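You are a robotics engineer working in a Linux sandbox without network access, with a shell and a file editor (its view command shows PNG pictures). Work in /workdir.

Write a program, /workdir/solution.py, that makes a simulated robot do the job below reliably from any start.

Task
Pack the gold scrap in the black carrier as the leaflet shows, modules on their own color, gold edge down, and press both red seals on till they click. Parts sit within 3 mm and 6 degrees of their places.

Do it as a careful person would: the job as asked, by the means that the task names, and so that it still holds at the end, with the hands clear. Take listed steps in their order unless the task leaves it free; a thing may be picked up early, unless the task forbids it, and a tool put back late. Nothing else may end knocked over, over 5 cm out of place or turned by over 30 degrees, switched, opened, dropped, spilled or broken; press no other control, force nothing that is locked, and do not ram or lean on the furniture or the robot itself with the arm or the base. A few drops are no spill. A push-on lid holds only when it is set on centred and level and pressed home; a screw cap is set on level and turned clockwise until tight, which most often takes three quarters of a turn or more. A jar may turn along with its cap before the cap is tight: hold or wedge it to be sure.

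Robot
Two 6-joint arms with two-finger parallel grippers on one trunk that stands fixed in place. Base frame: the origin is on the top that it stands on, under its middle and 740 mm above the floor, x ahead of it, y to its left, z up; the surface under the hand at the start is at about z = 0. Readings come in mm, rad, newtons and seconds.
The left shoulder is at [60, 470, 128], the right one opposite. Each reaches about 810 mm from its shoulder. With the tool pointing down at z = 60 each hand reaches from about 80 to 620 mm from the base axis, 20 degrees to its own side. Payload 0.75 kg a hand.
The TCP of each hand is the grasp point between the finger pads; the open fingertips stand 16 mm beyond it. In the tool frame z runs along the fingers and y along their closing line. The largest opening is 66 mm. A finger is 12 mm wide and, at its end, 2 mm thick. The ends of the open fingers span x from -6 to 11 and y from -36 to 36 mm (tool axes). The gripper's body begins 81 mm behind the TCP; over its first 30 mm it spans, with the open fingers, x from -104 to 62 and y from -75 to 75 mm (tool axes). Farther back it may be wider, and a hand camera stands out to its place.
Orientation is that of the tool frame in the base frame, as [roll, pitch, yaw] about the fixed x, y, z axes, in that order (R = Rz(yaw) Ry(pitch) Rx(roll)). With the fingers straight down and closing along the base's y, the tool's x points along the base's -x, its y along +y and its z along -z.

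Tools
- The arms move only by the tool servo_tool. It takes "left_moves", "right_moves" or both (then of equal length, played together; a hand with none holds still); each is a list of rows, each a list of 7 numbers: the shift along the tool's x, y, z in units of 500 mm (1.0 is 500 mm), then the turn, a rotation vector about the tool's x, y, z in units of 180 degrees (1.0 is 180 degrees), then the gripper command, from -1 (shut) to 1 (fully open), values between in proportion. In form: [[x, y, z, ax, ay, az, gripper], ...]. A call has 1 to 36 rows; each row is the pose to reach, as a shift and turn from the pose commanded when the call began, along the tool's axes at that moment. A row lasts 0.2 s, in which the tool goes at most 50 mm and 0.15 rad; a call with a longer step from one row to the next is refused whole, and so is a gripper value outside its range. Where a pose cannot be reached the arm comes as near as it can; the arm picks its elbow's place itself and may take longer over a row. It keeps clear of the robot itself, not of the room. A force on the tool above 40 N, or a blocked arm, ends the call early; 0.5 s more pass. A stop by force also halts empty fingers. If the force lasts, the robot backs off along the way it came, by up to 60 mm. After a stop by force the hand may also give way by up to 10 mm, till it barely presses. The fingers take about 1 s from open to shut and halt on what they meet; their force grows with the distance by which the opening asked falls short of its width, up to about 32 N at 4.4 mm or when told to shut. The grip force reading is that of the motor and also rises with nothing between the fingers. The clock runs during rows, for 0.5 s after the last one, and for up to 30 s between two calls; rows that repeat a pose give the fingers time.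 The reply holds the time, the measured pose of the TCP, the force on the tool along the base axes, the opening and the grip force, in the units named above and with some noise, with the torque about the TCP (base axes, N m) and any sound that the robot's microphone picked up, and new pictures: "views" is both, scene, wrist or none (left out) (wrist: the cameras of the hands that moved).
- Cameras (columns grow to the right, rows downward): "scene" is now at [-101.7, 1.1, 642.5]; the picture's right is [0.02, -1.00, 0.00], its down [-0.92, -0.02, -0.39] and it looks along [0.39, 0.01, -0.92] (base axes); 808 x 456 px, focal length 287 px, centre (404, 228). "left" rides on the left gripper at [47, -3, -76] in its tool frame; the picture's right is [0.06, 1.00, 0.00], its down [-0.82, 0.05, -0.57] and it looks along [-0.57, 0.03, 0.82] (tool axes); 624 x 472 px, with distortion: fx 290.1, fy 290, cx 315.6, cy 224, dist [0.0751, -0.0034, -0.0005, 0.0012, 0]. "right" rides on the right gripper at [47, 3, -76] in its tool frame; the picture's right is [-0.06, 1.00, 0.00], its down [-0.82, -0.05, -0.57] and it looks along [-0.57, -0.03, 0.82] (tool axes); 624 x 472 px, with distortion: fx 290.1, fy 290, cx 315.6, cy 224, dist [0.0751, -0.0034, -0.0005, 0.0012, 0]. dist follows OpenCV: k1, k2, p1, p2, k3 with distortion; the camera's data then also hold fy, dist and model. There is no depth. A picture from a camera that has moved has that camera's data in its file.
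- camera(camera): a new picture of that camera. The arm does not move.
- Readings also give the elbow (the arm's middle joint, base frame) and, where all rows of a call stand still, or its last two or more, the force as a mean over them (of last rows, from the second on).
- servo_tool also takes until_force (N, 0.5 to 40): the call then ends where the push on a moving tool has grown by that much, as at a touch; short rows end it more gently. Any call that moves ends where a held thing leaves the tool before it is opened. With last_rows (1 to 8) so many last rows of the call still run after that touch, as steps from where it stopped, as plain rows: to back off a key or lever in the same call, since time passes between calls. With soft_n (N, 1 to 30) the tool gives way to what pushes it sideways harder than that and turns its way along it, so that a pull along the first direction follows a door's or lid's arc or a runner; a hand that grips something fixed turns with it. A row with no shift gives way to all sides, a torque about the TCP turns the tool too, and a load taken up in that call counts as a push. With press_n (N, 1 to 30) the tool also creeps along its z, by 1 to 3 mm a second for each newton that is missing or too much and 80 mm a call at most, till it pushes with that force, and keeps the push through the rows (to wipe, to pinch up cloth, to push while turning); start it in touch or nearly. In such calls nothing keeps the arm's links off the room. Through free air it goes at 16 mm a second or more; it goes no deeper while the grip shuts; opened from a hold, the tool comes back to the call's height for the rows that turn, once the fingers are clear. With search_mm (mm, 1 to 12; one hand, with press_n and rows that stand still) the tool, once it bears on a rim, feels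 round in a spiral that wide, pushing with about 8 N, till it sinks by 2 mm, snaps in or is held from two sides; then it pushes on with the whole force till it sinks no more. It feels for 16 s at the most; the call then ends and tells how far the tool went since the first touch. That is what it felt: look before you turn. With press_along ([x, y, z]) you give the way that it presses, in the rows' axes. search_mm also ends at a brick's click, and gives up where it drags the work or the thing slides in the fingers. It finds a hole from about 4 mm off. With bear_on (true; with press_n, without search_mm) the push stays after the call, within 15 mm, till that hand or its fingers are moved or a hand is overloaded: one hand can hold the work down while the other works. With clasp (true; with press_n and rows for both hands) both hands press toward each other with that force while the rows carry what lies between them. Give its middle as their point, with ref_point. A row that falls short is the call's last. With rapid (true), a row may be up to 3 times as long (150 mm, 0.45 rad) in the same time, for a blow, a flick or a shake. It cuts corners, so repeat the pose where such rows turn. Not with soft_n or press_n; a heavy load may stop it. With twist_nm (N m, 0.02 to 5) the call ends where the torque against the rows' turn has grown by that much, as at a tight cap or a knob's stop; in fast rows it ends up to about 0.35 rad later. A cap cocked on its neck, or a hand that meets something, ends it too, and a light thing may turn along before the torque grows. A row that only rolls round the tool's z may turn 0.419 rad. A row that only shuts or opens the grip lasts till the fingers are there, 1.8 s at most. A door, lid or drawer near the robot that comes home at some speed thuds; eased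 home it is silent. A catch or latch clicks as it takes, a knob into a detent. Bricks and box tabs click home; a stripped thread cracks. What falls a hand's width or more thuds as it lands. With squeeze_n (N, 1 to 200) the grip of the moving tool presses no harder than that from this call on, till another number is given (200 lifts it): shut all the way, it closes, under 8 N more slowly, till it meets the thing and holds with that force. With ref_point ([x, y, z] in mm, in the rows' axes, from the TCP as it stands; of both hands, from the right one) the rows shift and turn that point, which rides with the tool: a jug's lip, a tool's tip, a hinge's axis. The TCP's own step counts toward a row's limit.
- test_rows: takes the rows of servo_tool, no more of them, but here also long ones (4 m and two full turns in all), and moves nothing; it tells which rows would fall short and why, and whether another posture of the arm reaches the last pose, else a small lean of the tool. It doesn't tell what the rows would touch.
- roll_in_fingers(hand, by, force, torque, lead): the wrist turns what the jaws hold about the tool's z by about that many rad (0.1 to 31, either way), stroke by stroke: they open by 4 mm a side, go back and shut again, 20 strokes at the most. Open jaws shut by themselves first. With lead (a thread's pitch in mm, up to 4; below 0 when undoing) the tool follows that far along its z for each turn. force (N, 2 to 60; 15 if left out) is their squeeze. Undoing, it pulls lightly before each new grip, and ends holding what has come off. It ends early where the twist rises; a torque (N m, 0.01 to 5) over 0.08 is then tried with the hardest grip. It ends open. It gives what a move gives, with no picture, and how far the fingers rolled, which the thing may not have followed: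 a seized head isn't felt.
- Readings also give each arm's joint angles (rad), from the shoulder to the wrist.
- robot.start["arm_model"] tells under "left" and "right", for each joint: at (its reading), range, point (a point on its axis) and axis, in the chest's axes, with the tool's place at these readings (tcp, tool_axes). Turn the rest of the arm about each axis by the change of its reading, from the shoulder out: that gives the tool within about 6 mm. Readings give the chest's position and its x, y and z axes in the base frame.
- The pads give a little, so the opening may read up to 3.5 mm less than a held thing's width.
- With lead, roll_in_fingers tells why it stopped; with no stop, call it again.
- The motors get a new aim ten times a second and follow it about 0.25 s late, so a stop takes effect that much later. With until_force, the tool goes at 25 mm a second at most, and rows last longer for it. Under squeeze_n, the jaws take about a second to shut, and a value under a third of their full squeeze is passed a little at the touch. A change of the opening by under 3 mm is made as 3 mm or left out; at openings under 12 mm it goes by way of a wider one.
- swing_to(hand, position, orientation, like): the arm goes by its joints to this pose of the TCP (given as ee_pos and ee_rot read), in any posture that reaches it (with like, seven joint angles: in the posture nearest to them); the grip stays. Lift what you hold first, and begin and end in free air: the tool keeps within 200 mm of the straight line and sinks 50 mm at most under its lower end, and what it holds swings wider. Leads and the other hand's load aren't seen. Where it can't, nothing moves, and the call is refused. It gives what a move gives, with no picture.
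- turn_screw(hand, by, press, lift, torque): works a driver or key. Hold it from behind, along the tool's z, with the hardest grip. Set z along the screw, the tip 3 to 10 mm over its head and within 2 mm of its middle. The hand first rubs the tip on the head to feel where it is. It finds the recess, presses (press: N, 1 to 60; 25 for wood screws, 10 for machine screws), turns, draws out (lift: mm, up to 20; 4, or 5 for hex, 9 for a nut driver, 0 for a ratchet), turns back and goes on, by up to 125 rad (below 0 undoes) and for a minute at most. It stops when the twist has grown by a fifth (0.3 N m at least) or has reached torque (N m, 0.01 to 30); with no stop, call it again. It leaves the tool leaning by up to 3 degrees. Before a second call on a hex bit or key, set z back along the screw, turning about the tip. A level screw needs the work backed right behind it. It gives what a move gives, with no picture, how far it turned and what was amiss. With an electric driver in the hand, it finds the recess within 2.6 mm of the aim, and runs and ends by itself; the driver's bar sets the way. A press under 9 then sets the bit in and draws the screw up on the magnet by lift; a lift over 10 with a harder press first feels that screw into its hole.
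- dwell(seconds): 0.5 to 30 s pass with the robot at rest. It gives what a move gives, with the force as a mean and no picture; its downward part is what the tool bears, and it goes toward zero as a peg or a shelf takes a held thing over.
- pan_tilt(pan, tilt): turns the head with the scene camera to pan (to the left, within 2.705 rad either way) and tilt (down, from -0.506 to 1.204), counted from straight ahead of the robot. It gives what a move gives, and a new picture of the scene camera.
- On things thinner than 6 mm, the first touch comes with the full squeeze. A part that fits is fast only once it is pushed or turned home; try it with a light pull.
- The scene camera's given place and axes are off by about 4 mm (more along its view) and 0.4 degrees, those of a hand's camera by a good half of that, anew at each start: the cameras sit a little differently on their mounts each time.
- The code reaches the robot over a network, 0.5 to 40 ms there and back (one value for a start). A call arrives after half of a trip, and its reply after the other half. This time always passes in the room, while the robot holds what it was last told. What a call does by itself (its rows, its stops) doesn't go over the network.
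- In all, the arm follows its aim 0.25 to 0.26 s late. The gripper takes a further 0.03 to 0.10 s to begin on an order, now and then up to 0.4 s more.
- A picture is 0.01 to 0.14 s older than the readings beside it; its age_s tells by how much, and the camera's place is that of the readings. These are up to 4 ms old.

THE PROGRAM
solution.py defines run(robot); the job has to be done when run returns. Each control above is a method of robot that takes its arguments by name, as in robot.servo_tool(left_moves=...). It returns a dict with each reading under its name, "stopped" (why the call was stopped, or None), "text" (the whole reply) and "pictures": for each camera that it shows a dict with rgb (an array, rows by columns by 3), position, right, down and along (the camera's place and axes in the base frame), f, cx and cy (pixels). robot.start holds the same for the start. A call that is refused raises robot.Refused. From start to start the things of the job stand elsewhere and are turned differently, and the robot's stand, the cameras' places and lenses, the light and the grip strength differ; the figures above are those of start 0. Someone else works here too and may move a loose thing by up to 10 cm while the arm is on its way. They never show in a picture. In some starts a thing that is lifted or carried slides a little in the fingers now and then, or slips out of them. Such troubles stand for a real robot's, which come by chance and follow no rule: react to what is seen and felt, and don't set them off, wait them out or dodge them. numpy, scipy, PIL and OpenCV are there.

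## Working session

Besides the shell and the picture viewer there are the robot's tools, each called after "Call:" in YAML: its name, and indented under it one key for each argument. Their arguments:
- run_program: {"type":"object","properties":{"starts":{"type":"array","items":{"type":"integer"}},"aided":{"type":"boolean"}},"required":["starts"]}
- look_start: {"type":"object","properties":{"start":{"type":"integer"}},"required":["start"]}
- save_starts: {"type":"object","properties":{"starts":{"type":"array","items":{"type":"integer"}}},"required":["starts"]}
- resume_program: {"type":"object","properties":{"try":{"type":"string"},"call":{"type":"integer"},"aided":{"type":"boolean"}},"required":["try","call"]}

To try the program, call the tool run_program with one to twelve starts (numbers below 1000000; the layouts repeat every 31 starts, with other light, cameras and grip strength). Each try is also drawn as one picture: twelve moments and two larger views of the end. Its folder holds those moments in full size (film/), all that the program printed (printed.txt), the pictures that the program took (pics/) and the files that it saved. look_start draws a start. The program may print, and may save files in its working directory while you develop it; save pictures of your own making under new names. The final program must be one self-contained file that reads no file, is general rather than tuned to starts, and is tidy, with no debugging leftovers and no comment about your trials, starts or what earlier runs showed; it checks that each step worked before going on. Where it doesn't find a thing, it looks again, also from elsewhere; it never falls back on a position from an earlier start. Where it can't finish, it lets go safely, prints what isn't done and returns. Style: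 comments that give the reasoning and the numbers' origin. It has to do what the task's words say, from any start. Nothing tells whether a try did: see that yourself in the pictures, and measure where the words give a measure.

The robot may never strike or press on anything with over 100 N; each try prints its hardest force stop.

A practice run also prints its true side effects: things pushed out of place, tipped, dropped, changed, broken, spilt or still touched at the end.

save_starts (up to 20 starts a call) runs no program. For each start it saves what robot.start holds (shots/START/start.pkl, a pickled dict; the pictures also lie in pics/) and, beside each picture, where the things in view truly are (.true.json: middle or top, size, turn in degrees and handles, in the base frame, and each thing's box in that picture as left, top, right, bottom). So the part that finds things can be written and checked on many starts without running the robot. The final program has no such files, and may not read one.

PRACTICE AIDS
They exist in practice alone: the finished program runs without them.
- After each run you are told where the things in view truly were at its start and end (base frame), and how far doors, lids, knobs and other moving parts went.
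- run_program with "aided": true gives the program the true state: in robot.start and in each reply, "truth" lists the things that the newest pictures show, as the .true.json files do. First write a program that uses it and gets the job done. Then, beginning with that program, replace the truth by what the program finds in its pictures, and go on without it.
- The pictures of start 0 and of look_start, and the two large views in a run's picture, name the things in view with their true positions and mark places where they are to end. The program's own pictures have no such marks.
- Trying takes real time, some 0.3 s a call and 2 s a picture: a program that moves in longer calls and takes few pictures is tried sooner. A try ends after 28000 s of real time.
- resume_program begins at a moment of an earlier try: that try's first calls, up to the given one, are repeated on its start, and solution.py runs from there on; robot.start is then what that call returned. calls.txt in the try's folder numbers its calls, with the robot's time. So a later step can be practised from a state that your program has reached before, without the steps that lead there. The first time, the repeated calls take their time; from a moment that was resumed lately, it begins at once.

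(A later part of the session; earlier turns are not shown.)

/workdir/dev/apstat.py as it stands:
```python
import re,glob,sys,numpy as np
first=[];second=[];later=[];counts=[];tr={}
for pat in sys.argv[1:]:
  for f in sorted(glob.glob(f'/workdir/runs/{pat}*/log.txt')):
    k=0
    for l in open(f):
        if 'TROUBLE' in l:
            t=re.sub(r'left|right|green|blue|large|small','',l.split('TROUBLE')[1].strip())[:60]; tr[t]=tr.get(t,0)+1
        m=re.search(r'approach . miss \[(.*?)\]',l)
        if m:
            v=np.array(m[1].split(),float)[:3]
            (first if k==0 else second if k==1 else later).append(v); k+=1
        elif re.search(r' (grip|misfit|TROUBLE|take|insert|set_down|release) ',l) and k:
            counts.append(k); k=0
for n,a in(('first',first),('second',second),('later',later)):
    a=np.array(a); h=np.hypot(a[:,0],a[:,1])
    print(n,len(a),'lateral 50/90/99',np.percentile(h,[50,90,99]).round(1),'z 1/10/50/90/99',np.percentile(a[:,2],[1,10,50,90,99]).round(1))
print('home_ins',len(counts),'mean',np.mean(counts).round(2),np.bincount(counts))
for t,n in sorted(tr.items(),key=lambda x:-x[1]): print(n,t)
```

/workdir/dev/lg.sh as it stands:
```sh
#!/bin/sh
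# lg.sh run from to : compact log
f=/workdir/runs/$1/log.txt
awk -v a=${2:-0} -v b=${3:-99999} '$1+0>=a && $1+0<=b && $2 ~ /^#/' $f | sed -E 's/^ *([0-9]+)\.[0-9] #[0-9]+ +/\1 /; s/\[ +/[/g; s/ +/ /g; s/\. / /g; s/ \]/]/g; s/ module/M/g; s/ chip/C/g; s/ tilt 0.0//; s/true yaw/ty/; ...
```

Call:
run_program:
  starts: [56,87,32,37,40,44,51,59,34,42]
  aided: true

```text
start 56: the program ran to its end; ended at 1212 s after 628 calls; force stops 0; side effects: none; picture: runs/049_start56/film.png
truly, at the start (base frame, mm): shipping carrier middle [282.0, -104.0, 26.0], turned 171.0 degrees; memory module middle [285.0, -331.0, 23.0], turned -90.0 degrees; memory module middle [285.0, -409.0, 23.0], turned -90.0 degrees; memory module middle [285.0, -357.0, 23.0], turned -90.0 degrees; memory module middle [285.0, -435.0, 23.0], turned -90.0 degrees; memory module middle [285.0, -305.0, 23.0], turned -90.0 degrees; memory module middle [285.0, -383.0, 23.0], turned -90.0 degrees; large ceramic chip middle [428.0, -278.0, 20.0], turned -83.0 degrees; large ceramic chip middle [431.0, -420.0, 20.0], turned -93.0 degrees; small ceramic chip middle [435.0, -363.0, 17.0], turned -86.0 degrees; small ceramic chip middle [420.0, -481.0, 20.0], turned -95.0 degrees; keeper bar middle [225.0, 72.0, 8.0], turned -5.0 degrees; carrier lid middle [226.0, 269.0, 37.0], turned -179.0 degrees; press seal middle [450.0, 92.0, 9.0], turned -78.0 degrees; press seal middle [504.0, -270.0, 9.0], turned -147.0 degrees; hank of wire middle [671.0, -469.0, 6.0], turned -43.0 degrees
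truly, at the end (base frame, mm): shipping carrier middle [281.0, -107.0, 26.0], turned 171.0 degrees; memory module middle [380.0, -123.0, 23.0], turned 171.0 degrees; memory module middle [341.0, -117.0, 23.0], turned 171.0 degrees; memory module middle [360.0, -119.0, 23.0], turned 171.0 degrees; memory module middle [281.0, -107.0, 23.0], turned -9.0 degrees; memory module middle [320.0, -114.0, 23.0], turned -9.0 degrees; memory module middle [300.0, -110.0, 23.0], turned 171.0 degrees; large ceramic chip middle [240.0, -63.0, 18.0], turned 171.0 degrees; large ceramic chip middle [228.0, -138.0, 18.0], turned -9.0 degrees; small ceramic chip middle [189.0, -55.0, 18.0], turned 171.0 degrees; small ceramic chip middle [178.0, -129.0, 18.0], turned 81.0 degrees; keeper bar middle [330.0, -116.0, 46.0], turned -9.0 degrees; carrier lid middle [281.0, -108.0, 45.0], turned -9.0 degrees; press seal middle [131.0, -84.0, 22.0], turned -85.0 degrees
the fingers missed the seal
Packed and sealed.

start 87: the program ran to its end; ended at 1319 s after 647 calls; force stops 0; side effects: none; picture: runs/049_start87/film.png
truly, at the start (base frame, mm): shipping carrier middle [282.0, -104.0, 26.0], turned 171.0 degrees; memory module middle [285.0, -331.0, 23.0], turned -90.0 degrees; memory module middle [285.0, -409.0, 23.0], turned -90.0 degrees; memory module middle [285.0, -357.0, 23.0], turned -90.0 degrees; memory module middle [285.0, -435.0, 23.0], turned -90.0 degrees; memory module middle [285.0, -305.0, 23.0], turned -90.0 degrees; memory module middle [285.0, -383.0, 23.0], turned -90.0 degrees; large ceramic chip middle [428.0, -278.0, 20.0], turned -83.0 degrees; large ceramic chip middle [431.0, -420.0, 20.0], turned -93.0 degrees; small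 ceramic chip middle [435.0, -363.0, 17.0], turned -86.0 degrees; small ceramic chip middle [420.0, -481.0, 20.0], turned -95.0 degrees; keeper bar middle [225.0, 72.0, 8.0], turned -5.0 degrees; carrier lid middle [226.0, 269.0, 37.0], turned -179.0 degrees; press seal middle [450.0, 92.0, 9.0], turned -78.0 degrees; press seal middle [504.0, -270.0, 9.0], turned -147.0 degrees
truly, at the end (base frame, mm): shipping carrier middle [283.0, -105.0, 26.0], turned 171.0 degrees; memory module middle [382.0, -120.0, 23.0], turned 171.0 degrees; memory module middle [342.0, -114.0, 23.0], turned 172.0 degrees; memory module middle [362.0, -117.0, 23.0], turned -9.0 degrees; memory module middle [283.0, -105.0, 23.0], turned -8.0 degrees; memory module middle [322.0, -111.0, 23.0], turned -8.0 degrees; memory module middle [302.0, -108.0, 23.0], turned 172.0 degrees; large ceramic chip middle [241.0, -60.0, 18.0], turned 81.0 degrees; large ceramic chip middle [230.0, -135.0, 18.0], turned 82.0 degrees; small ceramic chip middle [190.0, -53.0, 18.0], turned 171.0 degrees; small ceramic chip middle [179.0, -128.0, 18.0], turned 172.0 degrees; keeper bar middle [333.0, -112.0, 46.0], turned -9.0 degrees; carrier lid middle [282.0, -104.0, 45.0], turned -9.0 degrees; press seal middle [132.0, -82.0, 22.0], turned -82.0 degrees
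the carrier is not where it was
the seal does not go down into its place
Packed and sealed.

start 32: the program ran to its end; ended at 1456 s after 682 calls; force stops 0; side effects: none; picture: runs/049_start32/film.png
truly, at the start (base frame, mm): shipping carrier middle [165.0, 169.0, 26.0], turned 171.0 degrees; memory module middle [235.0, -81.0, 23.0], turned -90.0 degrees; memory module middle [235.0, -159.0, 23.0], turned -90.0 degrees; memory module middle [235.0, -107.0, 23.0], turned -90.0 degrees; memory module middle [235.0, -185.0, 23.0], turned -90.0 degrees; memory module middle [235.0, -55.0, 23.0], turned -90.0 degrees; memory module middle [235.0, -133.0, 23.0], turned -90.0 degrees; large ceramic chip middle [382.0, -27.0, 20.0], turned -90.0 degrees; large ceramic chip middle [380.0, -165.0, 20.0], turned -90.0 degrees; small ceramic chip middle [378.0, -100.0, 20.0], turned -86.0 degrees; small ceramic chip middle [384.0, -228.0, 20.0], turned -82.0 degrees; keeper bar middle [383.0, 200.0, 8.0], turned -90.0 degrees; carrier lid middle [384.0, 552.0, 37.0], turned -26.0 degrees; press seal middle [275.0, 8.0, 9.0], turned -83.0 degrees; press seal middle [379.0, 84.0, 9.0], turned 77.0 degrees; packing leaflet middle [569.0, 170.0, 133.0], turned -90.0 degrees
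truly, at the end (base frame, mm): shipping carrier middle [165.0, 168.0, 26.0], turned 171.0 degrees; memory module middle [264.0, 153.0, 23.0], turned -9.0 degrees; memory module middle [224.0, 158.0, 23.0], turned -9.0 degrees; memory module middle [244.0, 156.0, 23.0], turned -9.0 degrees; memory module middle [165.0, 168.0, 23.0], turned -9.0 degrees; memory module middle [205.0, 161.0, 23.0], turned 171.0 degrees; memory module middle [185.0, 165.0, 23.0], turned -9.0 degrees; large ceramic chip middle [123.0, 213.0, 18.0], turned -9.0 degrees; large ceramic chip middle [112.0, 138.0, 18.0], turned -9.0 degrees; small ceramic chip middle [73.0, 221.0, 18.0], turned -9.0 degrees; small ceramic chip middle [61.0, 147.0, 18.0], turned -9.0 degrees; keeper bar middle [215.0, 159.0, 46.0], turned 171.0 degrees; carrier lid middle [164.0, 168.0, 45.0], turned 171.0 degrees; press seal middle [15.0, 192.0, 22.0], turned -92.0 degrees; press seal middle [315.0, 144.0, 22.0], turned -115.0 degrees
the small chip does not sit right
Packed and sealed.

start 37: the program ran to its end; ended at 1667 s after 689 calls; force stops 0; side effects: none; picture: runs/049_start37/film.png
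truly, at the start (base frame, mm): shipping carrier middle [183.0, 189.0, 26.0], turned -15.0 degrees; memory module middle [235.0, -81.0, 23.0], turned -90.0 degrees; memory module middle [235.0, -159.0, 23.0], turned -90.0 degrees; memory module middle [235.0, -107.0, 23.0], turned -90.0 degrees; memory module middle [235.0, -185.0, 23.0], turned -90.0 degrees; memory module middle [235.0, -55.0, 23.0], turned -90.0 degrees; memory module middle [235.0, -133.0, 23.0], turned -90.0 degrees; large ceramic chip middle [380.0, -18.0, 20.0], turned -96.0 degrees; large ceramic chip middle [380.0, -165.0, 20.0], turned -90.0 degrees; small ceramic chip middle [371.0, -99.0, 20.0], turned -86.0 degrees; small ceramic chip middle [380.0, -230.0, 20.0], turned -90.0 degrees; keeper bar middle [404.0, 274.0, 8.0], turned -97.0 degrees; carrier lid middle [298.0, 570.0, 37.0], turned 97.0 degrees; press seal middle [393.0, 164.0, 9.0], turned 89.0 degrees; press seal middle [551.0, -114.0, 9.0], turned -55.0 degrees; dead circuit board middle [600.0, -390.0, 8.0], turned -85.0 degrees
truly, at the end (base frame, mm): shipping carrier middle [183.0, 188.0, 26.0], turned -15.0 degrees; memory module middle [86.0, 214.0, 23.0], turned -15.0 degrees; memory module middle [125.0, 203.0, 23.0], turned 165.0 degrees; memory module middle [105.0, 210.0, 23.0], turned -15.0 degrees; memory module middle [182.0, 187.0, 23.0], turned 165.0 degrees; memory module middle [144.0, 198.0, 23.0], turned 165.0 degrees; memory module middle [164.0, 194.0, 23.0], turned -15.0 degrees; large ceramic chip middle [219.0, 138.0, 18.0], turned 165.0 degrees; large ceramic chip middle [238.0, 213.0, 18.0], turned 165.0 degrees; small ceramic chip middle [269.0, 125.0, 18.0], turned -15.0 degrees; small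 ceramic chip middle [288.0, 198.0, 18.0], turned -105.0 degrees; keeper bar middle [135.0, 200.0, 46.0], turned -15.0 degrees; carrier lid middle [183.0, 188.0, 45.0], turned 165.0 degrees; press seal middle [36.0, 228.0, 22.0], turned 62.0 degrees; press seal middle [329.0, 148.0, 22.0], turned 98.0 degrees
the left arm was stopped: stopped in row 6 (left hand): the held thing left the tool; the commanded pose is now the measured one
the blue module has slipped out
Packed and sealed.

start 40: the program ran to its end; ended at 1274 s after 603 calls; force stops 0; side effects: none; picture: runs/049_start40/film.png
truly, at the start (base frame, mm): shipping carrier middle [299.0, -55.0, 26.0], turned -93.0 degrees; memory module middle [285.0, -331.0, 23.0], turned -90.0 degrees; memory module middle [285.0, -409.0, 23.0], turned -90.0 degrees; memory module middle [285.0, -357.0, 23.0], turned -90.0 degrees; memory module middle [285.0, -435.0, 23.0], turned -90.0 degrees; memory module middle [285.0, -305.0, 23.0], turned -90.0 degrees; memory module middle [285.0, -383.0, 23.0], turned -90.0 degrees; large ceramic chip middle [427.0, -270.0, 20.0], turned -92.0 degrees; large ceramic chip middle [431.0, -417.0, 20.0], turned -87.0 degrees; small ceramic chip middle [427.0, -350.0, 20.0], turned -90.0 degrees; small ceramic chip middle [430.0, -480.0, 20.0], turned -90.0 degrees; keeper bar middle [429.0, 34.0, 8.0], turned 90.0 degrees; carrier lid middle [259.0, 339.0, 37.0], turned 87.0 degrees; press seal middle [436.0, -189.0, 9.0], turned -29.0 degrees; press seal middle [527.0, -319.0, 9.0], turned -13.0 degrees; hank of wire middle [671.0, -469.0, 6.0], turned -43.0 degrees
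truly, at the end (base frame, mm): shipping carrier middle [299.0, -56.0, 26.0], turned -92.0 degrees; memory module middle [303.0, 43.0, 23.0], turned 88.0 degrees; memory module middle [301.0, 4.0, 23.0], turned -93.0 degrees; memory module middle [302.0, 24.0, 23.0], turned 87.0 degrees; memory module middle [299.0, -56.0, 23.0], turned 87.0 degrees; memory module middle [300.0, -16.0, 23.0], turned 87.0 degrees; memory module middle [300.0, -36.0, 23.0], turned -92.0 degrees; large ceramic chip middle [260.0, -103.0, 18.0], turned 178.0 degrees; large ceramic chip middle [335.0, -106.0, 18.0], turned -3.0 degrees; small ceramic chip middle [257.0, -154.0, 18.0], turned -92.0 degrees; small ceramic chip middle [333.0, -156.0, 18.0], turned 88.0 degrees; keeper bar middle [301.0, -7.0, 46.0], turned 88.0 degrees; carrier lid middle [300.0, -56.0, 45.0], turned -92.0 degrees; press seal middle [306.0, 96.0, 22.0], turned -122.0 degrees; press seal middle [292.0, -208.0, 22.0], turned 71.0 degrees
Packed and sealed.

start 44: the program ran to its end; ended at 1207 s after 659 calls; force stops 0; side effects: none; picture: runs/049_start44/film.png
truly, at the start (base frame, mm): shipping carrier middle [211.0, -60.0, 26.0], turned -89.0 degrees; memory module middle [285.0, -331.0, 23.0], turned -90.0 degrees; memory module middle [285.0, -409.0, 23.0], turned -90.0 degrees; memory module middle [285.0, -357.0, 23.0], turned -90.0 degrees; memory module middle [285.0, -435.0, 23.0], turned -90.0 degrees; memory module middle [285.0, -305.0, 23.0], turned -90.0 degrees; memory module middle [285.0, -383.0, 23.0], turned -90.0 degrees; large ceramic chip middle [430.0, -270.0, 20.0], turned -90.0 degrees; large ceramic chip middle [431.0, -413.0, 20.0], turned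 -95.0 degrees; small ceramic chip middle [426.0, -347.0, 20.0], turned -94.0 degrees; small ceramic chip middle [430.0, -482.0, 20.0], turned -89.0 degrees; keeper bar middle [394.0, -127.0, 8.0], turned 52.0 degrees; carrier lid middle [312.0, 280.0, 37.0], turned 1.0 degrees; press seal middle [331.0, 3.0, 9.0], turned -110.0 degrees; press seal middle [579.0, -326.0, 9.0], turned -114.0 degrees; packing leaflet middle [599.0, -80.0, 133.0], turned -90.0 degrees
truly, at the end (base frame, mm): shipping carrier middle [211.0, -62.0, 26.0], turned -89.0 degrees; memory module middle [209.0, 37.0, 23.0], turned -89.0 degrees; memory module middle [210.0, -3.0, 23.0], turned 91.0 degrees; memory module middle [210.0, 17.0, 23.0], turned 91.0 degrees; memory module middle [211.0, -62.0, 23.0], turned 91.0 degrees; memory module middle [210.0, -22.0, 23.0], turned 92.0 degrees; memory module middle [211.0, -42.0, 23.0], turned -88.0 degrees; large ceramic chip middle [174.0, -111.0, 18.0], turned 1.0 degrees; large ceramic chip middle [251.0, -110.0, 18.0], turned -179.0 degrees; small ceramic chip middle [176.0, -163.0, 18.0], turned -89.0 degrees; small ceramic chip middle [252.0, -160.0, 18.0], turned 91.0 degrees; keeper bar middle [210.0, -13.0, 46.0], turned 91.0 degrees; carrier lid middle [211.0, -61.0, 45.0], turned -89.0 degrees; press seal middle [208.0, 90.0, 22.0], turned -40.0 degrees; press seal middle [214.0, -214.0, 22.0], turned -91.0 degrees
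Packed and sealed.

start 51: the program ran to its end; ended at 1343 s after 655 calls; force stops 0; side effects: none; picture: runs/049_start51/film.png
truly, at the start (base frame, mm): shipping carrier middle [299.0, 91.0, 26.0], turned -88.0 degrees; memory module middle [285.0, -181.0, 23.0], turned -90.0 degrees; memory module middle [285.0, -259.0, 23.0], turned -90.0 degrees; memory module middle [285.0, -207.0, 23.0], turned -90.0 degrees; memory module middle [285.0, -285.0, 23.0], turned -90.0 degrees; memory module middle [285.0, -155.0, 23.0], turned -90.0 degrees; memory module middle [285.0, -233.0, 23.0], turned -90.0 degrees; large ceramic chip middle [430.0, -120.0, 20.0], turned -90.0 degrees; large ceramic chip middle [425.0, -256.0, 20.0], turned -91.0 degrees; small ceramic chip middle [426.0, -180.0, 19.0], turned -86.0 degrees; small ceramic chip middle [424.0, -333.0, 20.0], turned -83.0 degrees; keeper bar middle [453.0, 194.0, 8.0], turned -75.0 degrees; carrier lid middle [345.0, 484.0, 37.0], turned -14.0 degrees; press seal middle [472.0, -46.0, 9.0], turned -34.0 degrees; press seal middle [174.0, -105.0, 9.0], turned -14.0 degrees; packing leaflet middle [616.0, 65.0, 133.0], turned -91.0 degrees
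truly, at the end (base frame, mm): shipping carrier middle [302.0, 91.0, 26.0], turned -89.0 degrees; memory module middle [299.0, 190.0, 23.0], turned -89.0 degrees; memory module middle [300.0, 150.0, 23.0], turned 91.0 degrees; memory module middle [300.0, 170.0, 23.0], turned -89.0 degrees; memory module middle [302.0, 90.0, 23.0], turned 91.0 degrees; memory module middle [301.0, 131.0, 23.0], turned 91.0 degrees; memory module middle [301.0, 111.0, 23.0], turned 91.0 degrees; large ceramic chip middle [264.0, 42.0, 18.0], turned 1.0 degrees; large ceramic chip middle [340.0, 44.0, 18.0], turned 1.0 degrees; small ceramic chip middle [266.0, -10.0, 18.0], turned -89.0 degrees; small ceramic chip middle [342.0, -8.0, 18.0], turned -89.0 degrees; keeper bar middle [301.0, 141.0, 46.0], turned -89.0 degrees; carrier lid middle [302.0, 91.0, 45.0], turned -89.0 degrees; press seal middle [298.0, 243.0, 22.0], turned -93.0 degrees; press seal middle [305.0, -61.0, 22.0], turned 77.0 degrees
Packed and sealed.

start 59: the program ran to its end; ended at 1498 s after 682 calls; force stops 0; side effects: none; picture: runs/049_start59/film.png
truly, at the start (base frame, mm): shipping carrier middle [305.0, -38.0, 26.0], turned -89.0 degrees; memory module middle [285.0, -281.0, 23.0], turned -90.0 degrees; memory module middle [285.0, -359.0, 23.0], turned -90.0 degrees; memory module middle [285.0, -307.0, 23.0], turned -90.0 degrees; memory module middle [285.0, -385.0, 23.0], turned -90.0 degrees; memory module middle [285.0, -255.0, 23.0], turned -90.0 degrees; memory module middle [285.0, -333.0, 23.0], turned -90.0 degrees; large ceramic chip middle [434.0, -226.0, 20.0], turned -96.0 degrees; large ceramic chip middle [429.0, -357.0, 20.0], turned -96.0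 degrees; small ceramic chip middle [430.0, -295.0, 20.0], turned -90.0 degrees; small ceramic chip middle [430.0, -430.0, 20.0], turned -90.0 degrees; keeper bar middle [440.0, 72.0, 8.0], turned 82.0 degrees; carrier lid middle [325.0, 278.0, 37.0], turned -13.0 degrees; press seal middle [447.0, -140.0, 9.0], turned -31.0 degrees; press seal middle [492.0, 69.0, 9.0], turned 1.0 degrees; packing leaflet middle [619.0, -30.0, 133.0], turned -90.0 degrees
truly, at the end (base frame, mm): shipping carrier middle [224.0, -28.0, 26.0], turned -90.0 degrees; memory module middle [223.0, 72.0, 23.0], turned 90.0 degrees; memory module middle [223.0, 32.0, 23.0], turned 90.0 degrees; memory module middle [224.0, 52.0, 23.0], turned 90.0 degrees; memory module middle [223.0, -28.0, 23.0], turned -90.0 degrees; memory module middle [224.0, 12.0, 23.0], turned 90.0 degrees; memory module middle [223.0, -8.0, 23.0], turned 90.0 degrees; large ceramic chip middle [186.0, -76.0, 18.0], turned 0.0 degrees; large ceramic chip middle [262.0, -76.0, 18.0], turned 90.0 degrees; small ceramic chip middle [186.0, -127.0, 18.0], turned -90.0 degrees; small ceramic chip middle [261.0, -127.0, 18.0], turned -90.0 degrees; keeper bar middle [224.0, 21.0, 46.0], turned 90.0 degrees; carrier lid middle [224.0, -29.0, 45.0], turned -90.0 degrees; press seal middle [224.0, -180.0, 22.0], turned 61.0 degrees; press seal middle [223.0, 124.0, 22.0], turned -95.0 degrees
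the carrier is not where it was
the left arm was stopped: stopped in row 7 (left hand): the held thing left the tool; the commanded pose is now the measured one
the seal has slipped out
Packed and sealed.

start 34: the program ran to its end; ended at 1372 s after 602 calls; force stops 0; side effects: none; picture: runs/049_start34/film.png
truly, at the start (base frame, mm): shipping carrier middle [284.0, -33.0, 26.0], turned -97.0 degrees; memory module middle [285.0, -281.0, 23.0], turned -90.0 degrees; memory module middle [285.0, -359.0, 23.0], turned -90.0 degrees; memory module middle [285.0, -307.0, 23.0], turned -90.0 degrees; memory module middle [285.0, -385.0, 23.0], turned -90.0 degrees; memory module middle [285.0, -255.0, 23.0], turned -90.0 degrees; memory module middle [285.0, -333.0, 23.0], turned -90.0 degrees; large ceramic chip middle [430.0, -220.0, 20.0], turned -90.0 degrees; large ceramic chip middle [430.0, -365.0, 20.0], turned -90.0 degrees; small ceramic chip middle [433.0, -291.0, 20.0], turned -90.0 degrees; small ceramic chip middle [430.0, -430.0, 20.0], turned -90.0 degrees; keeper bar middle [426.0, 82.0, 8.0], turned -87.0 degrees; carrier lid middle [419.0, 274.0, 37.0], turned -1.0 degrees; press seal middle [436.0, -55.0, 9.0], turned 45.0 degrees; press seal middle [474.0, 131.0, 9.0], turned 68.0 degrees; packing leaflet middle [614.0, -87.0, 133.0], turned -93.0 degrees
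truly, at the end (base frame, mm): shipping carrier middle [283.0, -33.0, 26.0], turned -97.0 degrees; memory module middle [295.0, 66.0, 23.0], turned 83.0 degrees; memory module middle [291.0, 26.0, 23.0], turned 83.0 degrees; memory module middle [293.0, 46.0, 23.0], turned 83.0 degrees; memory module middle [283.0, -34.0, 23.0], turned 83.0 degrees; memory module middle [289.0, 6.0, 23.0], turned -97.0 degrees; memory module middle [286.0, -14.0, 23.0], turned 83.0 degrees; large ceramic chip middle [240.0, -77.0, 18.0], turned -7.0 degrees; large ceramic chip middle [315.0, -86.0, 18.0], turned 173.0 degrees; small ceramic chip middle [234.0, -126.0, 18.0], turned -8.0 degrees; small ceramic chip middle [309.0, -137.0, 18.0], turned -97.0 degrees; keeper bar middle [290.0, 16.0, 46.0], turned 83.0 degrees; carrier lid middle [283.0, -33.0, 45.0], turned 83.0 degrees; press seal middle [264.0, -184.0, 22.0], turned 82.0 degrees; press seal middle [303.0, 118.0, 22.0], turned -29.0 degrees
the green module does not go down into its place
the green module does not go down into its place
Packed and sealed.

start 42: the program ran to its end; ended at 1192 s after 598 calls; force stops 0; side effects: none; picture: runs/049_start42/film.png
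truly, at the start (base frame, mm): shipping carrier middle [278.0, -66.0, 26.0], turned -96.0 degrees; memory module middle [285.0, -331.0, 23.0], turned -90.0 degrees; memory module middle [285.0, -409.0, 23.0], turned -90.0 degrees; memory module middle [285.0, -357.0, 23.0], turned -90.0 degrees; memory module middle [285.0, -435.0, 23.0], turned -90.0 degrees; memory module middle [285.0, -305.0, 23.0], turned -90.0 degrees; memory module middle [285.0, -383.0, 23.0], turned -90.0 degrees; large ceramic chip middle [430.0, -270.0, 20.0], turned -90.0 degrees; large ceramic chip middle [430.0, -415.0, 20.0], turned -90.0 degrees; small ceramic chip middle [430.0, -345.0, 20.0], turned -90.0 degrees; small ceramic chip middle [423.0, -475.0, 20.0], turned -100.0 degrees; keeper bar middle [412.0, -42.0, 8.0], turned 98.0 degrees; carrier lid middle [305.0, 256.0, 37.0], turned 17.0 degrees; press seal middle [498.0, -212.0, 9.0], turned 29.0 degrees; press seal middle [345.0, -274.0, 9.0], turned -71.0 degrees
truly, at the end (base frame, mm): shipping carrier middle [278.0, -66.0, 26.0], turned -96.0 degrees; memory module middle [289.0, 33.0, 23.0], turned 84.0 degrees; memory module middle [284.0, -7.0, 23.0], turned -96.0 degrees; memory module middle [286.0, 13.0, 23.0], turned 84.0 degrees; memory module middle [278.0, -67.0, 23.0], turned 85.0 degrees; memory module middle [282.0, -27.0, 23.0], turned 84.0 degrees; memory module middle [280.0, -47.0, 23.0], turned 84.0 degrees; large ceramic chip middle [236.0, -111.0, 18.0], turned -6.0 degrees; large ceramic chip middle [311.0, -118.0, 18.0], turned -6.0 degrees; small ceramic chip middle [231.0, -162.0, 18.0], turned -6.0 degrees; small ceramic chip middle [306.0, -168.0, 18.0], turned 85.0 degrees; keeper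 bar middle [284.0, -16.0, 46.0], turned 84.0 degrees; carrier lid middle [279.0, -66.0, 45.0], turned 84.0 degrees; press seal middle [293.0, 85.0, 22.0], turned -68.0 degrees; press seal middle [263.0, -218.0, 22.0], turned 126.0 degrees
Packed and sealed.
```

```bash
cd /workdir && python3 dev/apstat.py 049; cp -r src src_049; grep -n "TROUBLE" runs/049*/log.txt | cut -c1-150
```

```text
first 372 lateral 50/90/99 [1.8 3.7 5.3] z 1/10/50/90/99 [-7.5 -4.3  0.   3.2  4.9]
second 305 lateral 50/90/99 [0.9 1.9 2.9] z 1/10/50/90/99 [-2.6 -0.9  0.1  1.   2.7]
later 438 lateral 50/90/99 [0.8 1.7 2.9] z 1/10/50/90/99 [-2.8 -1.1  0.   1.   3.1]
home_ins 372 mean 3.0 [  0  67 180  38  25  10  11  10  14   4   5   6   2]
2 the  module does not go down into its place
2 the carrier is not where it was
1 the  chip does not sit 
1 the  arm was stopped: stopped in row 6 ( hand): the held thi
1 the  module has slipped out
1 the fingers missed the seal
1 the  arm was stopped: stopped in row 7 ( hand): the held thi
1 the seal has slipped out
1 no hand camera can get a view of the place
1 the seal does not go down into its place
runs/049_start32/log.txt:797: 968.9 #445 TROUBLE the small chip does not sit right
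runs/049_start34/log.txt:205: 330.5 #125 TROUBLE the green module does not go down into its place
runs/049_start34/log.txt:239: 370.2 #143 TROUBLE the green module does not go down into its place
runs/049_start37/log.txt:322: 469.6 #194 TROUBLE the left arm was stopped: stopped in row 6 (left hand): the held thing left the tool; the commanded p
runs/049_start37/log.txt:324: 469.6 #194 TROUBLE the blue module has slipped out
runs/049_start56/log.txt:1026: 965.5 #541 TROUBLE the fingers missed the seal
runs/049_start59/log.txt:108: 199.0 #67 TROUBLE the carrier is not where it was
runs/049_start59/log.txt:1077:1269.7 #590 TROUBLE the left arm was stopped: stopped in row 7 (left hand): the held thing left the tool; the commanded 
runs/049_start59/log.txt:1079:1269.7 #590 TROUBLE the seal has slipped out
runs/049_start59/log.txt:1095:1291.0 #598 TROUBLE no hand camera can get a view of the place
runs/049_start87/log.txt:1050:1105.9 #567 TROUBLE the carrier is not where it was
runs/049_start87/log.txt:1091:1179.3 #591 TROUBLE the seal does not go down into its place
```

View /workdir/runs/049_start56/film.png

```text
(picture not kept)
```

```bash
cd /workdir && W=170 dev/lg.sh 049_start56 880 1110 | grep -v "sent\|look" | head -90
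```

```text
906 ok carrier0 88/90e1.7s2.4 [279.4 -106.5 0] yaw 171.0 tilt 0.2 ERR [-1.7 0.6 0] ty 171.0 tilt 0
906 FAIL carrier0 0/0e0.0s0.0 0/0e0.0s0.0 [279.4 -106.5 0] yaw 171.0 tilt 0.2 ERR [-1.7 0.6 0] ty 171.0 tilt 0
906 FAIL lid0 0/2e0.0s0.0 0/2e0.0s0.0 [276.2 -108 94.9] yaw 170.9 tilt 1.0 nudge [-0.01 -0.22 1 0.27 -0.4 -0.06] ERR [-3.3 1.6 0.9] ty -9.0 tilt 1
906 ok lid0 45/52e2.6s0.4 45/52e2.6s0.2 [276.3 -108 94.8] yaw 170.9 tilt 0.9 nudge [0.01 -0.22 1.12 0.25 -0.27 -0.04] ERR [-3.2 1.6 0.8] ty -9.0 tilt 1
910 approach l miss [-3.99 -0.05 -8.98 16.71 17.55 -8.13] lead [-6 -4 -1 -3 0 1.] q2 0.77 hoist [0 0.]
910 ok carrier0 79/82e1.7s0.8 [279.4 -106.4 0] yaw 171.0 tilt 0.2 ERR [-1.6 0.6 0] ty 171.0 tilt 0
910 FAIL carrier0 0/0e0.0s0.0 0/0e0.0s0.0 [279.4 -106.4 0] yaw 171.0 tilt 0.2 ERR [-1.6 0.6 0] ty 171.0 tilt 0
910 ok lid0 13/31e0.3s0.8 16/33e0.3s1.4 [274.2 -105.3 59.3] yaw 170.6 tilt 1.3 nudge [-0.05 -0.2 1.08 0.24 -0.33 -0.06] ERR [-3 1.3 0.3] ty -9.0 tilt 1
910 ok lid0 49/52e2.9s0.4 49/52e2.9s0.2 [274.3 -105.3 59.3] yaw 170.6 tilt 1.2 nudge [0.06 -0.2 1.18 0.23 -0.22 -0.04] ERR [-3 1.3 0.3] ty -9.0 tilt 1
914 approach l miss [1.23 -0.09 -1 0.16 -1.83 2.42] lead [-3 -12 -6 13 -1 -6.] q2 0.78 hoist [0 0.]
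914 ok carrier0 79/81e1.7s0.3 [279.5 -106.4 0] yaw 171.0 tilt 0.2 ERR [-1.6 0.7 0] ty 171.0 tilt 0
914 FAIL carrier0 0/0e0.0s0.0 0/0e0.0s0.0 [279.5 -106.4 0] yaw 171.0 tilt 0.2 ERR [-1.6 0.7 0] ty 171.0 tilt 0
914 ok lid0 14/28e0.6s1.2 15/28e0.6s0.9 [280.6 -106.7 60.8] yaw 171.2 tilt 0.3 nudge [-0.07 -0.18 0.95 0.22 -0.44 -0.05] ERR [-3.3 1.5 0.8] ty -9.0 tilt 0
914 ok lid0 50/52e2.9s0.4 [280.7 -106.7 60.8] yaw 171.2 tilt 0.3 nudge [0.01 -0.17 1.06 0.22 -0.29 -0.05] ERR [-3.3 1.5 0.8] ty -9.0 tilt 0
917 approach l miss [-1.29 0.45 -0.84 -3.9 -0.06 0.12] lead [-4 -14 -5 12 0 -5.] q2 0.87 hoist [0 0.]
917 ok carrier0 72/73e2.0s0.5 [279.4 -106.4 0] yaw 171.0 tilt 0.2 ERR [-1.6 0.7 0] ty 171.0 tilt 0
917 FAIL carrier0 0/0e0.0s0.0 0/0e0.0s0.0 [279.4 -106.4 0] yaw 171.0 tilt 0.2 ERR [-1.6 0.7 0] ty 171.0 tilt 0
917 ok lid0 25/32e1.4s0.9 26/32e1.4s0.8 [278.7 -105.8 34] yaw 171.0 tilt 0.4 nudge [-0.13 -0.16 0.9 0.2 -0.49 -0.06] ERR [-3.2 1.4 1] ty -9.0 tilt 0
917 ok lid0 50/52e3.0s0.4 [278.8 -105.8 34] yaw 171.0 tilt 0.4 nudge [-0.04 -0.16 1.03 0.2 -0.34 -0.06] ERR [-3.1 1.5 1] ty -9.0 tilt 0
921 approach l miss [1.47 0.71 -1.92 10.86 -1.5 1.65] lead [-2 -8 -19 10 7 4.] q2 0.86 hoist [0 0.]
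925 approach l miss [-0.43 -1.24 2.2 -5.13 2.06 -0.72] lead [-3 -13 -13 10 2 -0.] q2 0.86 hoist [0 0.]
928 approach l miss [-0.12 0.21 0.15 3.17 -1.92 -0.86] lead [-3 -13 -8 12 1 -2.] q2 0.87 hoist [0 0.]
928 ok carrier0 70/71e2.0s0.6 [279.4 -106.3 0] yaw 171.0 tilt 0.2 ERR [-1.7 0.8 0] ty 171.0 tilt 0
928 FAIL carrier0 0/0e0.0s0.0 0/0e0.0s0.0 [279.4 -106.3 0] yaw 171.0 tilt 0.2 ERR [-1.7 0.8 0] ty 171.0 tilt 0
928 FAIL lid0 11/30e0.4s1.1 18/30e0.7s0.8 [280 -106 28.3] yaw 170.9 tilt 0.2 nudge [-0.04 -0.16 1.03 0.2 -0.34 -0.06] ERR [-3.1 1 0.3] ty -9.0 tilt 0
928 ok lid0 52/52e3.2s0.3 [280 -106 28.3] yaw 170.9 tilt 0.2 nudge [0 -0.15 1.12 0.19 -0.26 -0.05] ERR [-3.1 1 0.3] ty -9.0 tilt 0
931 ok carrier0 65/65e2.0s0.4 [279.4 -106.3 0] yaw 171.1 tilt 0.2 ERR [-1.7 0.8 0] ty 171.0 tilt 0
931 FAIL carrier0 0/0e0.0s0.0 0/0e0.0s0.0 [279.4 -106.3 0] yaw 171.1 tilt 0.2 ERR [-1.7 0.8 0] ty 171.0 tilt 0
931 ok lid0 8/27e-0.4s0.7 18/38e1.1s2.4 [292.2 -110.9 13.1] yaw 170.7 tilt 8.3 nudge [12.73 -0.11 7.92 0.21 7.74 -0.04] ERR [6 -1.8 3.7] ty -9.0 tilt 1
931 ok lid0 24/52e0.4s2.1 50/51e3.2s3.3 [277.8 -108.2 10] yaw 171.0 tilt 0.4 nudge [-0.64 -0.71 0.65 0.72 -0.92 0.02] ERR [-3 -0.3 1] ty -9.0 tilt 1
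931 misfit [-1.4 -2.5 2] z [3.5 3.1 0.4 0.9] F [-1.1, 1.5, 1.5] w 17.7 aim-q [1.3 1 -2.9]
931 release left
934 grip l 34 -> 33.6 F 0.1
936 grip l 66 -> 65.5 F 0.1
936 ok carrier0 64/64e2.0s0.3 [279.4 -105.7 0] yaw 171.1 tilt 0.2 ERR [-1.7 1.4 0] ty 171.0 tilt 0
936 ok carrier0 22/22e0.6s0.9 21/22e0.6s0.2 [279.3 -105.8 0] yaw 171.0 tilt 0.2 ERR [-1.8 1.3 0] ty 171.0 tilt 0
936 verify lid0 [0 0 8.] yaw 0.0 [<<run_path>.View object at 0x7f919e40b2f0>, <<run_path>.Vie
936 ok lid0 47/52e1.6s1.2 [279.4 -106.7 7.7] yaw 170.5 tilt 1.2 ERR [-1.8 2 -0.3] ty -9.0 tilt 0
936 ok lid0 76/102e2.3s2.3 [278.3 -108.2 8.3] yaw 170.6 tilt 0.8 ERR [-2.7 0.3 0.3] ty -9.0 tilt 0
936 misfit [-1.2 -2 0.2] z [-0.6 1 1.1 -0.5] 
936 PACK seal1 [-152 0 13.2] yaw 0.0
936 plan direct 97 0.2
936 take right seal1 G([0 0 8.] z [-0.07 0.16 -0.98] x [0.38 -0.91 -0.17]) [0 0 1.]
953 ok seal1 34/39e2.7s1.4 30/40e2.3s1.5 [500.5 -268 0] yaw 2.9 ERR [-3.5 2 -0.7] ty -147.0 tilt 0
955 grip r 32 -> 32.0 F 0.0
957 approach r miss [0.37 -0.75 0.42 -7.76 -4.65 -7.11] lead [-5 -9 -1 -3 -1 0.] q2 1.41 hoist [0 0.]
960 approach r miss [-0.12 -0.71 1.03 1.58 2.95 -0.42] lead [-6 -7 -2 6 2 -12.] q2 1.41 hoist [0 0.]
962 grip r 0 -> 0.0 F 17.5
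963 grip r 32 -> 32.0 F 0.1
965 TROUBLE the fingers missed the seal
965 regroup
965 PACK seal1 [-152 0 13.2] yaw 0.0
965 find seal1 [500.52 -267.96 8.54]
965 hunt seal1 [500.52 -267.96 8.54] True
965 park left
965 park right
1006 ok carrier0 53/53e2.1s1.2 [279.5 -105.8 -0] yaw 171.0 tilt 0.2 ERR [-1.6 1.3 -0] ty 171.0 tilt 0
1011 ok carrier0 21/21e2.1s1.1 20/20e2.1s0.4 [279.6 -105.7 -0] yaw 171.0 tilt 0.3 ERR [-1.5 1.4 -0] ty 171.0 tilt 0
1019 FAIL carrier0 0/0e0.0s0.0 0/0e0.0s0.0 [279.6 -105.7 -0] yaw 171.0 tilt 0.3 ERR [-1.5 1.4 -0] ty 171.0 tilt 0
1019 FOUND seal1 v3 2.9/0.71 2.6/0.71 2.8/0.73 2.6/0.69 2.5/0.67 [550.8 -309.5 1.7] yaw 67.1 tilt 0.1 ERR [-2.2 1.5 1] ty -146.0 tilt 0
1019 plan direct 100 0.2
1019 take right seal1 G([0 0 8.] z [-0.12 -0.12 -0.98] x [0.7 0.7 -0.17]) [0 0 1.]
1036 ok seal1 33/43e2.4s1.3 32/43e2.4s0.6 [551.2 -309.7 2] yaw 66.7 tilt 0.1 ERR [-1.8 1.3 1.3] ty -146.0 tilt 0
1038 grip r 32 -> 32.0 F 0.0
1040 approach r miss [1.52 0.02 3.69 6.68 -7.42 2.94] lead [0 -12 -8 0 0 -0.] q2 1.23 hoist [0 0.]
1043 approach r miss [-0.56 3.57 1.09 0.45 -3.99 3.48] lead [2 -6 -6 -4 2 6.] q2 1.24 hoist [0 0.]
1046 approach r miss [0.11 2.35 -0.3 4.17 3.41 0.53] lead [-2 -5 -6 -3 3 4.] q2 1.23 hoist [0 0.]
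1049 approach r miss [-0.95 0.29 -0.29 -2.24 -0.03 0.25] lead [-3 -8 -1 -6 0 4.] q2 1.24 hoist [0 0.]
1051 grip r 0 -> 16.8 F 21.6
1052 ok seal1 24/24e3.0s1.5 26/26e3.1s0.6 [550.6 -312.1 62.2] yaw 66.3 tilt 2.4 nudge [1.07 -0.08 -1.17 -0.07 -2.05 0.01] ERR [-1.5 1.2 3.5] ty -146.0 tilt 0
1052 insert right [-152 0 13.2] yaw 135.0
1072 ok carrier0 24/42e1.4s1.4 24/42e0.8s1.4 [279.5 -105.8 -0] yaw 171.1 tilt 0.3 ERR [-1.6 1.3 -0] ty 171.0 tilt 0
1072 ok seal1 23/24e3.0s0.6 22/23e3.0s0.2 [436.9 -132.7 88.9] yaw -54.8 tilt 2.1 nudge [1.16 -0.08 -1.43 -0.08 -2.07 0.01] ERR [-2.4 1.2 0.2] ty 93.0 tilt 3
1075 approach r miss [1.13 -1.69 -0.02 -1.62 -8.66 -6.67] lead [-4 -7 -2 -5 0 3.] q2 1.19 hoist [0 0.]
1075 ok carrier0 27/42e1.3s1.1 29/42e1.2s0.9 [279.5 -105.9 -0] yaw 171.0 tilt 0.3 ERR [-1.5 1.2 -0] ty 171.0 tilt 0
1075 ok seal1 22/23e2.9s0.5 22/23e2.9s0.2 [429.5 -132.5 35.9] yaw -54.2 tilt 0.6 nudge [1.2 -0.09 -1.58 -0.07 -2 0.01] ERR [-2.5 1.6 1.2] ty 94.0 tilt 2
1078 approach r miss [-1.4 0.53 -1.56 -6.21 11.11 3.11] lead [-3 -1 -12 1 10 -3.] q2 1.18 hoist [0 0.]
1081 approach r miss [1.65 -0.99 0.94 5.11 -3.23 -5.27] lead [-4 -6 -6 0 2 -2.] q2 1.19 hoist [0 0.]
1083 approach r miss [-0.87 1.17 -0.27 -1.9 -0.64 -3.3] lead [-1 -4 -8 -2 5 -2.] q2 1.19 hoist [0 0.]
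1086 approach r miss [-1.57 -1.37 -2.11 -6.51 9.91 2.8] lead [-2 -5 -8 -1 5 -5.] q2 1.19 hoist [0 0.]
1089 approach r miss [0.67 1.08 1.68 4.75 -5.22 1] lead [-2 -6 -8 -1 3 -4.] q2 1.19 hoist [0 0.]
1092 approach r miss [1.46 -0.32 -0.02 -1.64 -0.95 -2.01] lead [-2 -5 -8 -2 4 -4.] q2 1.19 hoist [0 0.]
1094 approach r miss [-0.83 0.6 0.04 -1.07 3.1 -1.91] lead [-2 -7 -5 -1 3 -4.] q2 1.19 hoist [0 0.]
1094 ok carrier0 28/42e1.3s1.2 29/42e1.2s1.1 [279.6 -105.9 -0] yaw 171.0 tilt 0.3 ERR [-1.5 1.1 -0] ty 171.0 tilt 0
1094 ok seal1 23/23e2.9s0.2 23/23e2.9s0.0 [427.4 -130.8 28.9] yaw -53.9 tilt 0.5 nudge [1.23 -0.09 -1.62 -0.07 -2.11 0] ERR [-2.6 1.3 1.2] ty 94.0 tilt 1
1098 approach r miss [0.9 -1.43 0.96 -1.94 -3.58 -1.23] lead [-2 -7 -4 -1 1 -6.] q2 1.19 hoist [0 0.]
1100 approach r miss [-0.43 0.65 0.44 3.27 -2.56 1.08] lead [-2 -6 -5 0 1 -6.] q2 1.20 hoist [0 0.]
1100 ok carrier0 31/42e1.3s0.8 30/42e1.3s0.9 [279.6 -106 -0] yaw 171.0 tilt 0.3 ERR [-1.4 1.1 -0] ty 171.0 tilt 0
1100 ok seal1 22/23e2.8s0.3 22/23e2.8s0.3 [428.4 -130.9 29.6] yaw -53.9 tilt 0.3 nudge [1.26 -0.09 -1.69 -0.1 -2.03 0.01] ERR [-2.7 1.1 0.9] ty 94.0 tilt 2
1102 ok carrier0 32/42e1.4s1.2 28/42e1.2s0.9 [278.1 -105.6 -0] yaw 170.9 tilt 0.3 ERR [-3 1.5 -0] ty 171.0 tilt 0
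```

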